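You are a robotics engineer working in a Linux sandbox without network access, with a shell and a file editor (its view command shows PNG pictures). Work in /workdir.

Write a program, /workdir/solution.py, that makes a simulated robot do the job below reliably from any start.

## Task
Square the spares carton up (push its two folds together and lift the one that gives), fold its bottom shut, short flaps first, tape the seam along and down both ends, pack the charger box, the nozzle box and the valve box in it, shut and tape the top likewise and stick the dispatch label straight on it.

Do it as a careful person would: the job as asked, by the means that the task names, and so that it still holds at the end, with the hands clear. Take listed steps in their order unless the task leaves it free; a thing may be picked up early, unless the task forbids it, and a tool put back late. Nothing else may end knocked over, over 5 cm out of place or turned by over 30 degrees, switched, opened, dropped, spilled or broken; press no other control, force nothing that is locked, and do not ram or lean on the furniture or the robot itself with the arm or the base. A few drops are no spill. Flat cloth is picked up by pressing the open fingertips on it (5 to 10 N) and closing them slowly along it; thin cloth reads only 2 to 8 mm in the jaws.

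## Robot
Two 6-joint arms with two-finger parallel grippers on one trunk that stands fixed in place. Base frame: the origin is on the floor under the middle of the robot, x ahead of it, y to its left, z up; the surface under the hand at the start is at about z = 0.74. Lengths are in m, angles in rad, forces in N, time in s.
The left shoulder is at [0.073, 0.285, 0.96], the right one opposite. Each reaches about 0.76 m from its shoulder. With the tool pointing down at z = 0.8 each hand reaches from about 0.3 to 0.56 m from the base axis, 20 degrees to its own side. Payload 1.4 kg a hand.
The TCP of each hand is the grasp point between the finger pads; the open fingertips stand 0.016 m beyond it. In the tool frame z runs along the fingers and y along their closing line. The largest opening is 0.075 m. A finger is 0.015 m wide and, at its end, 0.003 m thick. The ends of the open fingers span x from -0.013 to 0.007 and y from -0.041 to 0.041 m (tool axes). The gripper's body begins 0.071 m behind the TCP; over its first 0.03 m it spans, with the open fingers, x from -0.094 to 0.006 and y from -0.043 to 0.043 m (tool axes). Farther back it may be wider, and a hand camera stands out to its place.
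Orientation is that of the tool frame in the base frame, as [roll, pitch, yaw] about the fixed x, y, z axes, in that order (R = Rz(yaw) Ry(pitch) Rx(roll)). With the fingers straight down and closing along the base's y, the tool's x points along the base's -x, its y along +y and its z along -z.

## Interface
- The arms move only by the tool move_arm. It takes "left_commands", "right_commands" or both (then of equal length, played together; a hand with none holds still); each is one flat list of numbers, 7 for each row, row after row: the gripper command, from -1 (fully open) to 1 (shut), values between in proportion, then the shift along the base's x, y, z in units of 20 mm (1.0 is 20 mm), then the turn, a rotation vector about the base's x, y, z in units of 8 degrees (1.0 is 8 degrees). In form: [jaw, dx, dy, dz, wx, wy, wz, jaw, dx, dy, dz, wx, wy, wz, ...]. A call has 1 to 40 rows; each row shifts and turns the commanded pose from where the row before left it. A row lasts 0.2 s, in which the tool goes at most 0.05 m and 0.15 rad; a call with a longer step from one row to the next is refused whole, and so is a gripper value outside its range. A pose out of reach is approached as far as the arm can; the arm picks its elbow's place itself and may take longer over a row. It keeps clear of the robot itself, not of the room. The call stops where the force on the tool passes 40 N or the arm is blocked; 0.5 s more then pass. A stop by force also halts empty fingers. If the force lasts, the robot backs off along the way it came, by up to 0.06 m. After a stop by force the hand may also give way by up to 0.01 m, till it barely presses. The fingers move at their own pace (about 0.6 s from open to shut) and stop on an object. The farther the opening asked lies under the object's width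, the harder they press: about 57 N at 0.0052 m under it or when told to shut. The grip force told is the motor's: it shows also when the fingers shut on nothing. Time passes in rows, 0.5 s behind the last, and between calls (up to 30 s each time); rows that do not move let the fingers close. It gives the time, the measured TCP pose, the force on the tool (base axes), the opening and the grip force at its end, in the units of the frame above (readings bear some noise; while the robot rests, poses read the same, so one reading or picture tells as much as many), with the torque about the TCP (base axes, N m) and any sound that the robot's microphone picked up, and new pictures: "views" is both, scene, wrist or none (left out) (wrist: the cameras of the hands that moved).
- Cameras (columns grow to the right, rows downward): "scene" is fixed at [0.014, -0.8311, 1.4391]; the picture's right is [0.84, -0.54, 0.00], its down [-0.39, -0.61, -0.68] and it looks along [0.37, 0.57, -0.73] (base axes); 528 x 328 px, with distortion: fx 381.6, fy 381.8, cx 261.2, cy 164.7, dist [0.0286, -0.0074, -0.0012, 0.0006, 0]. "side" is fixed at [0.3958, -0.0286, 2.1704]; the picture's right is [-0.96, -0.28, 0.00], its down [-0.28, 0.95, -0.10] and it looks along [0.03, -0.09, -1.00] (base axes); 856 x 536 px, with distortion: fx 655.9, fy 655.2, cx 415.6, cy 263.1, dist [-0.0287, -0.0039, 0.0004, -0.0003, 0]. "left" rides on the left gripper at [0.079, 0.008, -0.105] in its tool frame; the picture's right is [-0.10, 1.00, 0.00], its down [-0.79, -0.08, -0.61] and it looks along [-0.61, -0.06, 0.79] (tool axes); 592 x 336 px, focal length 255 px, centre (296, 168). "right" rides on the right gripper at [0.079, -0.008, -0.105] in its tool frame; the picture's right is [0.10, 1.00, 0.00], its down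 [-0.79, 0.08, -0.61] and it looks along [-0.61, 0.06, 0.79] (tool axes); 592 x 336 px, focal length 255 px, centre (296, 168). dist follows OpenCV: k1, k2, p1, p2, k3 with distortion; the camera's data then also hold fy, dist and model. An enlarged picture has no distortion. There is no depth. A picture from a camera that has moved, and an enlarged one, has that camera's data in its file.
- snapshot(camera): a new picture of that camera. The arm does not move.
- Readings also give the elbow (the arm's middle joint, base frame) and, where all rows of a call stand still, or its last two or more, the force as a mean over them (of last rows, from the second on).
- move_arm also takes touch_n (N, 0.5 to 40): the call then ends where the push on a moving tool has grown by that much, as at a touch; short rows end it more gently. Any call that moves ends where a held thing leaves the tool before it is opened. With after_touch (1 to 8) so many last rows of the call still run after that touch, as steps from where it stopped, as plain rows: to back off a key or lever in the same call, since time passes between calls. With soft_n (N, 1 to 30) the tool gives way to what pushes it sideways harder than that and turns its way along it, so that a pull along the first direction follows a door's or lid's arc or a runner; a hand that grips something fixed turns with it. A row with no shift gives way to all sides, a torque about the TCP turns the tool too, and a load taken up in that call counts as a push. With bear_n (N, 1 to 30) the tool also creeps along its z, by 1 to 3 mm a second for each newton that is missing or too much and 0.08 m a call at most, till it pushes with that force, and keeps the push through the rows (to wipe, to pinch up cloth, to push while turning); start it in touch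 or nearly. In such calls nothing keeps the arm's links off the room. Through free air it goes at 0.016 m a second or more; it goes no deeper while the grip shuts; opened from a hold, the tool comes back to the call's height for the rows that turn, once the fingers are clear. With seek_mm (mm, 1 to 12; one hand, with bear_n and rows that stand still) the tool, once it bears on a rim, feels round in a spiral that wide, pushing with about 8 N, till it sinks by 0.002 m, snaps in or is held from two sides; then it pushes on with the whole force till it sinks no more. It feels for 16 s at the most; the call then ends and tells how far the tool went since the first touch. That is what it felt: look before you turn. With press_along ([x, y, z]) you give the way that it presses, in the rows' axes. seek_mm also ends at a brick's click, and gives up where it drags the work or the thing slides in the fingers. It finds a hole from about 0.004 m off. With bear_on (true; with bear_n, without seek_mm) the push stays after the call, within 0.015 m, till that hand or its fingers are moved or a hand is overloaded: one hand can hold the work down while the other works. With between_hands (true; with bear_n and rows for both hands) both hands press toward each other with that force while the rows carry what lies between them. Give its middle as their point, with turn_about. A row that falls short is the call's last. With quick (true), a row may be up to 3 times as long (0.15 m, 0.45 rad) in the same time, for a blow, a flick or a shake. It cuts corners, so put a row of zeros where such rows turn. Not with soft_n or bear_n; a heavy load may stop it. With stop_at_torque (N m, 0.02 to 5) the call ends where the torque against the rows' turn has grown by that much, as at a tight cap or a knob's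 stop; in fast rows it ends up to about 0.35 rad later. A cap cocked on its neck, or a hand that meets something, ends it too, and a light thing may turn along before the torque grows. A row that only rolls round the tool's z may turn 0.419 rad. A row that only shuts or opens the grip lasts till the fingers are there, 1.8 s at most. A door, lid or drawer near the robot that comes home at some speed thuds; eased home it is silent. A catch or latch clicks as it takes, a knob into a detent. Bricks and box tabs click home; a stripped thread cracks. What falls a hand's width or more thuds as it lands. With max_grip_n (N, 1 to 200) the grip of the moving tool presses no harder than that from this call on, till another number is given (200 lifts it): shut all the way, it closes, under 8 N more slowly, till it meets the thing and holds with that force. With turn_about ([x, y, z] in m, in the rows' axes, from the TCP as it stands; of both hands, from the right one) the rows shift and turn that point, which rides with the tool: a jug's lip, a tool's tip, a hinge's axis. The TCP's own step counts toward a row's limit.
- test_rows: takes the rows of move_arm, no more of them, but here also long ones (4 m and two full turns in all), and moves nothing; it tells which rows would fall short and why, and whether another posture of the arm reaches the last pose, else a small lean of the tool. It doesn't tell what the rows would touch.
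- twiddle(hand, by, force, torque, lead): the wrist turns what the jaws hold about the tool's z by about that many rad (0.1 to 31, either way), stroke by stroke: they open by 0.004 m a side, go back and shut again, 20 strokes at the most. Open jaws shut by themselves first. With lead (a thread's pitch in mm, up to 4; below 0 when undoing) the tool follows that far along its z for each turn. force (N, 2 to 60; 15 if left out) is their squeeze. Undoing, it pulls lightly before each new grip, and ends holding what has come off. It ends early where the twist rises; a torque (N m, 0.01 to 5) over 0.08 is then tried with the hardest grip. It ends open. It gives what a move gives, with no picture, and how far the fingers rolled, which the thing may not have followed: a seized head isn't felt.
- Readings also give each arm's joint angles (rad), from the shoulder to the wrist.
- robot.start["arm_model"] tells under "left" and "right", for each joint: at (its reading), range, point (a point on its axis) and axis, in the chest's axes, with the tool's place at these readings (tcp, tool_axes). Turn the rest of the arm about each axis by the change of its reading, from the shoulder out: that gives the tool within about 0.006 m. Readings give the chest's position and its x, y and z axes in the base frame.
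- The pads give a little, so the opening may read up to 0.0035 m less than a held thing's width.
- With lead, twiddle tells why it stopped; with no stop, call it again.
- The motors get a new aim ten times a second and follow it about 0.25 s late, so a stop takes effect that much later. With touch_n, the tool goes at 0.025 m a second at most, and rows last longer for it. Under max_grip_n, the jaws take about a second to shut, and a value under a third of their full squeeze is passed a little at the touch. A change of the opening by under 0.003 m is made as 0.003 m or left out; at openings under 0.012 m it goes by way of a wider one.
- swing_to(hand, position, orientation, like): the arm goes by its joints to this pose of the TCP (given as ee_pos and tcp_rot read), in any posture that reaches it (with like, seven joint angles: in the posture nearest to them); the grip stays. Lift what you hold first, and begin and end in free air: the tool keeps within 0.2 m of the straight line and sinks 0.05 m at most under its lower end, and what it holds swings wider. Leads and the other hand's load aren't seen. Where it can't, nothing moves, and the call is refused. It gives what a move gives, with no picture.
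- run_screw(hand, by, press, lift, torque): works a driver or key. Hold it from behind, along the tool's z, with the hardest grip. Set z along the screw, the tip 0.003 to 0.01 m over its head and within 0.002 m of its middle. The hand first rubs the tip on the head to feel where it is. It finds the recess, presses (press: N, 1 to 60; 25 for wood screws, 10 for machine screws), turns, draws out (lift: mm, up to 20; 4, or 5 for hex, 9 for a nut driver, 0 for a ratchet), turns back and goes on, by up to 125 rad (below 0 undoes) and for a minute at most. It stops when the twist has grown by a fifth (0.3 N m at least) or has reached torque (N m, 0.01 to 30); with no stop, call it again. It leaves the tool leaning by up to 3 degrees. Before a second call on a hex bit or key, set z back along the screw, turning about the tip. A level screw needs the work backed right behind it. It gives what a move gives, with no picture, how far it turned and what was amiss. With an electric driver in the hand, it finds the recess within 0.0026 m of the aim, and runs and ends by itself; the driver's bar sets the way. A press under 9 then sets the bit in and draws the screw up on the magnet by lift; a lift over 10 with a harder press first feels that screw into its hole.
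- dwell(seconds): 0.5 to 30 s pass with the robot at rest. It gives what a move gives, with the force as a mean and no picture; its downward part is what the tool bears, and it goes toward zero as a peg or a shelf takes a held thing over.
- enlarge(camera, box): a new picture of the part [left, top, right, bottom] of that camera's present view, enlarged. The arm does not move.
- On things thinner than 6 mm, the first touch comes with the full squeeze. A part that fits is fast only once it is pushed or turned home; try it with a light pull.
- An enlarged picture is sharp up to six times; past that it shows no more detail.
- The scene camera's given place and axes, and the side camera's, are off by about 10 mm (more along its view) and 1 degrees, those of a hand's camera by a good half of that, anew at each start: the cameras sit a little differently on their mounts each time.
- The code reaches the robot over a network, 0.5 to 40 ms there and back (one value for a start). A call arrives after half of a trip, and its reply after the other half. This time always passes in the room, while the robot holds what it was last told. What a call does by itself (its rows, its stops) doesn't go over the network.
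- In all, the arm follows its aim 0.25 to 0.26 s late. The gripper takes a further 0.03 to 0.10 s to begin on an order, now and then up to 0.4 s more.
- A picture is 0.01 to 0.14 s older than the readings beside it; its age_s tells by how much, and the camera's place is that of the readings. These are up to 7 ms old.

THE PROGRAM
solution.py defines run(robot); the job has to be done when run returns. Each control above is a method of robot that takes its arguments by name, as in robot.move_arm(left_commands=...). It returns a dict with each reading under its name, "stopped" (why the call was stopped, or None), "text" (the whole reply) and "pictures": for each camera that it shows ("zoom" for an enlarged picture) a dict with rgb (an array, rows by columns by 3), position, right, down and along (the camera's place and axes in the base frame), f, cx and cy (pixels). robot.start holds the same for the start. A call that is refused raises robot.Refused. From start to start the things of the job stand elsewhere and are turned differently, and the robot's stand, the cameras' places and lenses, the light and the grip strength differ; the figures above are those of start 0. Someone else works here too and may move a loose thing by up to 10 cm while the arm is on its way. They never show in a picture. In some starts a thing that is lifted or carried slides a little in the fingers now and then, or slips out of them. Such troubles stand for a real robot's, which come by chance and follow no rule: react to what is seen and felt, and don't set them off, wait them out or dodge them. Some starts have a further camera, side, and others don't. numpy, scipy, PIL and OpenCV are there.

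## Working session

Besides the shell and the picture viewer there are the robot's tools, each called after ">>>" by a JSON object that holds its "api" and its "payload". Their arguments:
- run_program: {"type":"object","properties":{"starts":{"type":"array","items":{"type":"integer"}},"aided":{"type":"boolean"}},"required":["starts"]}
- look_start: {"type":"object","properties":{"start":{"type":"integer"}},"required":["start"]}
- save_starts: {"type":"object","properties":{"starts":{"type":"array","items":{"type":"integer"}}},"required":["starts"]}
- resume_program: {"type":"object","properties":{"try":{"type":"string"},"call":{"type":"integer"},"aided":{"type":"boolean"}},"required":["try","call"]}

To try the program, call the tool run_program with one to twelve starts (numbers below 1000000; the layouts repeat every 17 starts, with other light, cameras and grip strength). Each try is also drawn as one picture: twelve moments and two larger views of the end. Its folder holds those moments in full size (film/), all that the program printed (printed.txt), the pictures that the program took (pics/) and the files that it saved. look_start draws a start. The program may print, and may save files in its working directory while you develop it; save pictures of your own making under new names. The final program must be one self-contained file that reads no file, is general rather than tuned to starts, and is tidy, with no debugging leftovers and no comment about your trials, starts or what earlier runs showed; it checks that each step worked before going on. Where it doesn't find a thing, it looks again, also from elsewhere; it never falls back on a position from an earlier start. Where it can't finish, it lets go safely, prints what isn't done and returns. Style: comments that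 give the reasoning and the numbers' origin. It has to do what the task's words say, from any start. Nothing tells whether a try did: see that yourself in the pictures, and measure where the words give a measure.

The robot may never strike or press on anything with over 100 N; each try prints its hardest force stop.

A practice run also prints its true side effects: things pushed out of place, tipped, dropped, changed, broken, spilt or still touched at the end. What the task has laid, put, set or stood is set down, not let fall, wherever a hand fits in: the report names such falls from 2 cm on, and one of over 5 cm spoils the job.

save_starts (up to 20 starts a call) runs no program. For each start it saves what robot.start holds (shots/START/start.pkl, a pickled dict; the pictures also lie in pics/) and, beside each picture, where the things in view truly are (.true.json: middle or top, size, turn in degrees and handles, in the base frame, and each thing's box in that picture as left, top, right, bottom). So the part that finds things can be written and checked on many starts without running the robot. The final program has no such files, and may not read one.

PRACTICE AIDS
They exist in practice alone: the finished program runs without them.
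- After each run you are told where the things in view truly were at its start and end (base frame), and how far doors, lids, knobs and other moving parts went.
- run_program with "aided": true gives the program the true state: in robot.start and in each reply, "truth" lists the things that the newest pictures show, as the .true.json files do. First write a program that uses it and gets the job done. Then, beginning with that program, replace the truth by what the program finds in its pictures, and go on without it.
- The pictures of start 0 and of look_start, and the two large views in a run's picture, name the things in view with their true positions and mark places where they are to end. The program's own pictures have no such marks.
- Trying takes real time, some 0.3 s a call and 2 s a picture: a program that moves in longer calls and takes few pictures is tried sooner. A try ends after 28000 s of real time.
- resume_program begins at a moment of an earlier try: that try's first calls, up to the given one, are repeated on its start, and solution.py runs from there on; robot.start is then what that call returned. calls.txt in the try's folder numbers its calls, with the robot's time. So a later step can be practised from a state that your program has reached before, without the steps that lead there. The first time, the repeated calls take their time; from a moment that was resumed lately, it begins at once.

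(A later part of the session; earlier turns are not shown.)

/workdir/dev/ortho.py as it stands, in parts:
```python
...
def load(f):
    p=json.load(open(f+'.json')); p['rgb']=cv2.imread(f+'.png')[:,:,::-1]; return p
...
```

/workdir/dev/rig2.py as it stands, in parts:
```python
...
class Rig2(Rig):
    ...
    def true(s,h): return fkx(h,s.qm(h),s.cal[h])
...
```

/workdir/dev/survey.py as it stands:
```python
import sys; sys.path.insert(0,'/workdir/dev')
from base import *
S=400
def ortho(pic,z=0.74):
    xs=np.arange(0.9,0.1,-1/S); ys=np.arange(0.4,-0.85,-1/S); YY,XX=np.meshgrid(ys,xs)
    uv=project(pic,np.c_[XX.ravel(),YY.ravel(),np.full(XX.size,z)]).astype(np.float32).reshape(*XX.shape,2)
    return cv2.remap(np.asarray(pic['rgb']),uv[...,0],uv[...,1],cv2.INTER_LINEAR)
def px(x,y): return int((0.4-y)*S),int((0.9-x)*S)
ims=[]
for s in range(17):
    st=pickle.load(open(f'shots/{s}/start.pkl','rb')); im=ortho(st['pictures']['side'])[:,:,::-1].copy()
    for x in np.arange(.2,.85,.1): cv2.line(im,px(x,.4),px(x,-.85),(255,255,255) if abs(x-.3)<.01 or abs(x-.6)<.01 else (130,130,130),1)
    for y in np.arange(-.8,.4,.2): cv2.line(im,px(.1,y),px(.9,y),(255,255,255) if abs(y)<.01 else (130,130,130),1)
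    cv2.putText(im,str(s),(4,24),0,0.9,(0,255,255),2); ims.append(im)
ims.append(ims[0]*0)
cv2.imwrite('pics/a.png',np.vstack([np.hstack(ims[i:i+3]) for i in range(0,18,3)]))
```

```bash
cd /workdir; cat runs/019_start10/solution.py; echo ------; cat runs/024_start10/solution.py; echo -----; cat runs/026_start10/solution.py; echo ------; cat runs/027_start10/solution.py; echo -----; cat runs/029_start10/solution.py; echo ----; cat runs/036_start10/solution.py; ls runs
```

```text
import sys; sys.path.insert(0,'/workdir/dev')
from rig2 import *
def run(robot):
    g=Rig2(robot,10,'/workdir/runs/017_start10/state_54.pkl')
    c,u,w=g.mem['c']; c=A(0.451,-0.145,0.74)
    def lw(tag):
        g.call('snapshot',camera='side'); T=g.things(); g.log(tag,[(n,t['now']) for n,t in T.items() if 'wall' in n][:1],[T['c'][k] for k in('centre','yaw','tilt')] if 'c' in T else '')
    P1=c+0.12*u-0.01*w
    def RR(th): return rot(w,D(min(th,90)*0.3))@rot(u,D(10+min(th,90)*0.2))@frame(-Z,x=-w)
    def arc(th,r=0.17):
        return (*tipose(P1+r*(u*np.cos(D(th))+Z*np.sin(D(th)))+u*0.006-Z*(0.008+min(th,90)*0.0001),RR(th)),None,np.zeros(3))
    g.move(right=[arc(15),arc(30),arc(45),arc(60),arc(75),arc(90),arc(100)],v=0.1,quiet=True); lw('100')
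    RL=frame(A(0.5,-0.6,-0.7),x=-Z)
    def top(th,dz=0): return (*tipose(c+u*0.08+0.17*(u*np.cos(D(th))+Z*np.sin(D(th)))+Z*(0.007+dz)-w*0.02,RL),1,-Z*(4 if dz==0 else 0))
    def side(th): return (*tipose(P1+0.15*(u*np.cos(D(th))+Z*np.sin(D(th)))+u*0.004,RR(th)),None,np.zeros(3))
    g.move(right=[(*tipose(P1+0.145*(u*np.cos(D(103))+Z*np.sin(D(103)))+u*0.004,RR(90)),None,-Z*1)],v=0.02); lw('pre')
    p,R=g.des['left']; g.move(left=[(p-u*0.03+Z*0.03,R,1,np.zeros(3)),(p-u*0.09+Z*0.2,RL)],quiet=True); lw('left off')
    T=g.things(); th=[t['now'] for n,t in T.items() if 'right wall' in n or 'left wall' in n][0]; c=A(*T['c']['centre'][:2],0.74) if 'c' in T else c
    g.move(left=[top(th,0.04)],quiet=True); g.move(left=[top(th)],v=0.04); lw('left on')
    p,R=g.des['right']; g.move(right=[(p+u*0.1,R,1,np.zeros(3))],quiet=True); g.park('right'); lw('right off')
    for t1 in(130,150,165):
        g.move(left=[top(t) for t in np.linspace(th,t1,6)],v=0.06); lw('top'); th=100
        g.shot('top%d'%t1,c+Z*0.08,0.25,('scene',))
        g.move(left=[top(t) for t in np.linspace(t1,100,6)],v=0.06,quiet=True); lw('back')
        if t1>130:
            g.move(left=top(100,0.04),v=0.03,hold=5,quiet=True); lw('free'); T=g.things()
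            th=[t['now'] for n,t in T.items() if 'right wall' in n or 'left wall' in n][0]; c=A(*T['c']['centre'][:2],0.74) if 'c' in T else c
            g.shot('free',c+Z*0.08,0.25,('scene',))
            if t1<160: g.move(left=[top(th,0.03),top(th)],v=0.05)
------
import sys; sys.path.insert(0,'/workdir/dev')
from rig2 import *
def run(robot):
    g=Rig2(robot,10,'/workdir/runs/019_start10/state_88.pkl')
    g.move(left=(g.des['left'][0]+A(-.05,.05,.03),None,-1,np.zeros(3)))
    standup(g,(0.444,-0.168),-94,(0.43,-0.2),-78,shots=True)
    g.shot('end',A(.43,-.2,.9))
-----
import sys; sys.path.insert(0,'/workdir/dev')
from rig2 import *
def run(robot):
    g=Rig2(robot,10,'/workdir/runs/024_start10/state_106.pkl')
    c=A(.437,-.191); yaw=-77; hz=.924; H=('left','right')
    R={'left':fR('left',yaw,42,5,10),'right':fR('right',yaw,30,25,60)}
    def P(h,phi):
        r=np.interp(phi,(45,135),(.07,.05)); dw=np.interp(phi,(45,90),(.02,.005))*(1 if h=='right' else -1)
        return (*tipose(shortpt(h,c,yaw,hz,phi,r,dw),R[h]),1)
    g.move(left=(g.des['left'][0]+A(-.02,.08,.02),None,1),quiet=True)
    g.move(**{h:(P(h,-35)[0]+Z*0.02,R[h],1) for h in H},joint=True)
    g.move(**{h:P(h,-35) for h in H})
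    g.shot('pre',A(*c,.95))
    for a,b in((0,30),(40,60),(70,90),(100,120),(130,145)):
        g.move(**{h:[P(h,p) for p in range(a,b+1,10)] for h in H},v=0.06)
        g.shot(str(b),A(*c,.95))
    g.move(**{h:[P(h,p) for p in (120,100,80,60)] for h in H},v=0.06); cstate(g)
    g.move(**{h:(g.des[h][0]-R[h][:,2]*0.06,None) for h in H},v=0.1)
    g.shot('end',A(*c,.95))
------
import sys; sys.path.insert(0,'/workdir/dev')
from rig2 import *
def run(robot):
    g=Rig2(robot,10,'/workdir/runs/026_start10/state_131.pkl')
    c=A(.428,-.2015); yaw=-64; hz=.924; H=('left','right'); u,w=axes(yaw)
    R={'left':fR('left',yaw,36,5,10),'right':fR('right',yaw,25,20,55)}
    def P(h,phi,F=0):
        i=u if h=='left' else -u
        return (*tipose(shortpt(h,c,yaw,hz,phi,0.06,0),R[h]),1,F*(i*np.cos(D(phi))-Z*np.sin(D(phi))))
    g.move(**{h:P(h,40) for h in H})
    g.move(**{h:[P(h,p,np.interp(p,(55,110),(0,5))) for p in range(50,141,10)] for h in H},v=0.06)
    g.shot('140',A(*c,.95))
    g.move(**{h:P(h,145,9) for h in H},v=0.06); cstate(g)
    g.call('dwell',seconds=5); cstate(g)
    g.move(**{h:[P(h,p) for p in (130,100,80,60)] for h in H},v=0.06); cstate(g)
    g.move(**{h:(g.des[h][0]-R[h][:,2]*0.08,None) for h in H},v=0.1); cstate(g)
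    g.call('dwell',seconds=10)
    g.shot('end',A(*c,.95))
-----
import sys; sys.path.insert(0,'/workdir/dev')
from rig2 import *
def run(robot):
    g=Rig2(robot,10,'/workdir/runs/027_start10/state_141.pkl')
    c=A(.429,-.2); yaw=-64; hz=.928; u,w=axes(yaw)
    g.move(left=(g.des['left'][0]-u*0.08+Z*0.04,None),right=(g.des['right'][0]+u*0.1,lR(yaw,125,42)),quiet=True)
    g.move(left=(g.des['left'][0]+Z*0.06,lR(yaw,10,58)),right=(g.des['right'][0]-w*0.13,None),quiet=True)
    foldlong(g,c,yaw,hz,True)
    g.shot('end',A(*c,.95))
----
import sys; sys.path.insert(0,'/workdir/dev')
from rig2 import *
def run(robot):
    g=Rig2(robot,10,'/workdir/runs/032_start10/state_180.pkl')
    c=A(.430,-.198); yaw=-64; hz=.928; u,w=axes(yaw); lead=-u; top=A(*c,.93)
    g.bias['right']*=0
    def P(s,dz,lam,F=None): return (*guntool(g,top+lead*s+Z*dz,gunR(lead,lam)),1,np.zeros(3) if F is None else F)
    def Lh(du,F,up=0): return (*tipose(top+u*du+Z*(0.006+up),lR(yaw,8,50)),jawfor(0.04),-Z*F)
    def sh(n,s=0): g.shot(n,top+lead*s,.13); regrip(g); tshow(g,c,yaw,n)
    def st(n): cstate(g); regrip(g); tshow(g,c,yaw,n)
    st('start')
    g.move(left=[Lh(.04,1,.008),Lh(-.06,1,.008),Lh(-.06,9)],v=0.05,quiet=True)
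    g.move(right=P(-.16,-0.05,-12),v=0.08,quiet=True); st('pre')
    g.move(right=[P(-.138,-.05,-12),P(-.1355,-.05,-12,lead*5)],v=0.03,hold=2,quiet=True); st('press')
    g.move(right=P(-.1355,-.025,-8,lead*4+Z),v=0.03,quiet=True); st('up')
    g.move(right=[P(-.1355,-.008,-2,lead*3+Z),P(-.133,.008,2,lead*2+Z),P(-.12,.012,5,lead*1-Z*2),P(-.10,.012,8,lead*1-Z*5)],v=0.03,quiet=True); sh('corner',-.05)
    g.move(right=P(-.03,.012,8,-Z*6+lead),v=0.04,quiet=True); sh('roll',-.05)
    g.move(left=[Lh(-.06,0,.02),Lh(-.25,0,.05)],v=0.1,quiet=True); g.park('left'); st('away')
    g.move(right=P(.06,.012,50,-Z*6+lead),v=0.04,w=.4,quiet=True); sh('roll2',.05)
    g.move(right=P(.11,.012,70,-Z*3+lead),v=0.04,w=.4,quiet=True); st('edge')
    g.move(right=[P(.13,.014,75),P(.145,.005,80),P(.14,-.015,80)],v=0.03,w=.4,quiet=True); sh('beyond',.1)
    g.move(right=[P(.1355,-.02,80,-lead*2),P(.1355,-.06,80,-lead*3-Z)],v=0.03,w=.4,quiet=True); sh('wall',.1)
    for lam in (65,55,45):
        g.move(right=P(.1355,-.065,lam,-lead*3-Z*1),v=0.03,w=.3,quiet=True); sh('cut%d'%lam,.1)
    g.move(right=P(.2,-.03,45),v=0.05,quiet=True); sh('off',.1)
002_start16
004_start10
005_start10
006_start15
006_start4
007_start10
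007_start27
007_start9
008_start10
009_start10
010_start10
011_start10
012_start10
013_start10
014_start10
015_start10
016_start10
017_start10
018_start10
019_start10
020_start10
021_start10
022_start10
023_start10
024_start10
025_start10
026_start10
027_start10
028_start10
029_start10
030_start10
031_start10
032_start10
033_start10
034_start10
035_start10
036_start10
037_start10
038_start10
```

View /workdir/start0/pics/000_side.png

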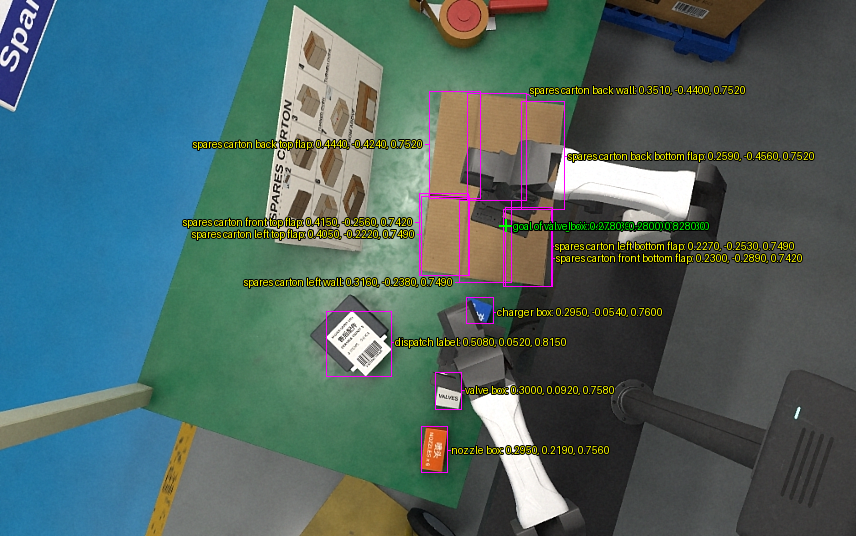

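View /workdir/start0/pics/000_scene.png

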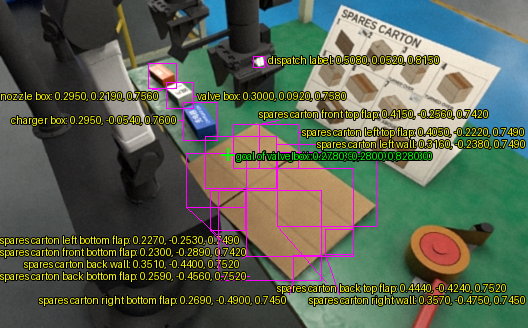

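```bash
cd /workdir; python3 dev/survey.py; python3 - <<'E'
import json,pickle,numpy as np
for s in range(17):
    T={}
    for c in ('scene','side','left','right'):
        try:
            d=json.load(open(f'shots/{s}/pics/000_{c}.true.json'))
        except Exception as e: continue
        if isinstance(d,dict): d=d.get('things',d)
        for t in d: T[t['name']]=t
    o=[]
    for n in('spares carton','red tape gun','charger box','nozzle box','valve box','dispatch label'):
        t=T.get(n); o.append('-' if t is None else '%s(%.2f,%.2f,%d)'%(n[:3],*t.get('centre',t.get('top'))[:2],t['yaw']))
    print(s,' '.join(o))
print(list(T))
E
grep -n "def \|left=\|right=" runs/016_start10/solution.py runs/017_start10/solution.py | head -60
```

```text
0 spa(0.32,-0.27,-80) - cha(0.29,-0.05,86) noz(0.29,0.22,100) val(0.30,0.09,-172) dis(0.51,0.05,-117)
1 spa(0.38,-0.19,-96) - cha(0.31,0.06,89) noz(0.45,0.06,128) val(0.36,0.29,166) dis(0.56,0.09,-90)
2 spa(0.40,-0.18,-90) - cha(0.47,0.16,59) noz(0.30,0.06,134) val(0.29,0.18,37) dis(0.53,0.02,-90)
3 spa(0.51,-0.17,-106) - cha(0.50,0.30,-161) noz(0.40,0.07,-152) val(0.60,0.24,-175) dis(0.57,0.12,-123)
4 - - cha(0.40,0.14,-97) noz(0.52,0.14,-25) val(0.55,0.24,143) dis(0.63,0.07,-90)
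5 - - cha(0.34,0.16,-58) noz(0.45,0.17,-93) val(0.42,0.29,66) dis(0.55,0.11,-108)
6 spa(0.51,-0.23,-94) - cha(0.36,0.08,63) noz(0.48,-0.01,44) val(0.47,0.17,58) dis(0.58,-0.03,-90)
7 spa(0.36,-0.13,-76) - cha(0.20,0.17,-97) noz(0.42,0.23,-19) val(0.56,0.16,74) dis(0.36,0.08,-92)
8 spa(0.29,-0.15,-64) - cha(0.53,0.24,-161) noz(0.25,0.15,68) val(0.35,0.23,90) dis(0.38,0.08,-86)
9 spa(0.49,-0.23,-90) - cha(0.42,0.12,141) noz(0.49,0.01,114) val(0.58,0.15,-85) dis(0.63,-0.03,-90)
10 spa(0.45,-0.14,-90) red(0.48,-0.58,10) cha(0.58,0.21,-68) noz(0.45,0.09,-167) val(0.40,0.23,-20) dis(0.58,0.07,-90)
11 spa(0.37,-0.15,-97) - cha(0.30,0.11,-82) noz(0.46,0.05,70) val(0.38,0.25,113) dis(0.58,0.09,-119)
12 spa(0.42,-0.24,-1) - cha(0.33,0.02,-151) noz(0.57,0.19,147) val(0.48,-0.00,110) dis(0.59,-0.01,-79)
13 spa(0.42,-0.18,-78) - cha(0.54,0.27,33) noz(0.34,0.08,-5) val(0.35,0.19,171) dis(0.60,0.12,-84)
14 spa(0.40,-0.18,-57) - cha(0.34,0.14,-53) noz(0.47,0.13,-168) val(0.60,0.21,57) dis(0.58,0.06,-94)
15 spa(0.50,-0.18,-77) - cha(0.35,0.07,-100) noz(0.55,0.16,135) val(0.42,0.19,83) dis(0.66,0.02,-105)
16 spa(0.44,-0.13,-79) red(0.56,-0.48,4) cha(0.69,0.21,179) noz(0.48,0.30,49) val(0.43,0.12,-2) dis(0.63,0.09,-82)
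['spares carton', 'charger box', 'spares carton inside', 'nozzle box', 'valve box', 'dispatch label', 'spares carton left bottom flap', 'spares carton front bottom flap', 'spares carton left wall', 'spares carton back bottom flap', 'spares carton back wall', 'spares carton left top flap', 'spares carton right bottom flap', 'spares carton front top flap', 'spares carton back top flap', 'red tape gun']
runs/016_start10/solution.py:3:def run(robot):
runs/016_start10/solution.py:8:    def RR(th): return rot(w,D(th*0.3))@rot(u,D(10+th*0.2))@frame(-Z,x=-w)
runs/016_start10/solution.py:9:    def arc(th,F): 
runs/016_start10/solution.py:11:    def lw():
runs/016_start10/solution.py:13:    g.move(left=(*tipose(P0-u*0.004,RL),None,u*10-Z*3),right=arc(9,10),v=0.03); lw()
runs/016_start10/solution.py:14:    g.move(left=[(*tipose(P0-u*0.004,RL),None,u*7-Z*3),(*tipose(P0-u*0.004,RL2),None,u*3-Z*3)],right=[arc(15,7),arc(30,4)],v=0.05); lw()
runs/016_start10/solution.py:15:    g.move(right=[arc(45,3),arc(60,2),arc(75,1),arc(90,1)],v=0.08); g.shot('90',c+Z*0.08,0.22)
runs/016_start10/solution.py:16:    g.move(right=[arc(60,0)],v=0.08); lw()
runs/016_start10/solution.py:17:    g.move(right=[arc(90,1),arc(105,1)],v=0.08); lw()
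runs/016_start10/solution.py:18:    g.move(right=[arc(75,0),arc(60,0)],v=0.08); lw()
runs/017_start10/solution.py:3:def run(robot):
runs/017_start10/solution.py:7:    def RR(th): return rot(w,D(min(th,90)*0.3))@rot(u,D(10+min(th,90)*0.2))@frame(-Z,x=-w)
runs/017_start10/solution.py:8:    def arc(th,r=0.17):
runs/017_start10/solution.py:10:    def lw(tag):
runs/017_start10/solution.py:12:    g.move(right=[arc(45,.19),arc(30,.2),arc(15,.21)],v=0.06,quiet=True); lw('free')
runs/017_start10/solution.py:14:    g.move(right=[arc(15),arc(30),arc(45),arc(60),arc(75),arc(90),arc(100)],v=0.1,quiet=True); lw('100')
runs/017_start10/solution.py:16:    g.move(right=[arc(90),arc(75),arc(60,.18),arc(45,.19),arc(30,.2),arc(15,.21)],v=0.06,quiet=True); lw('free')
```

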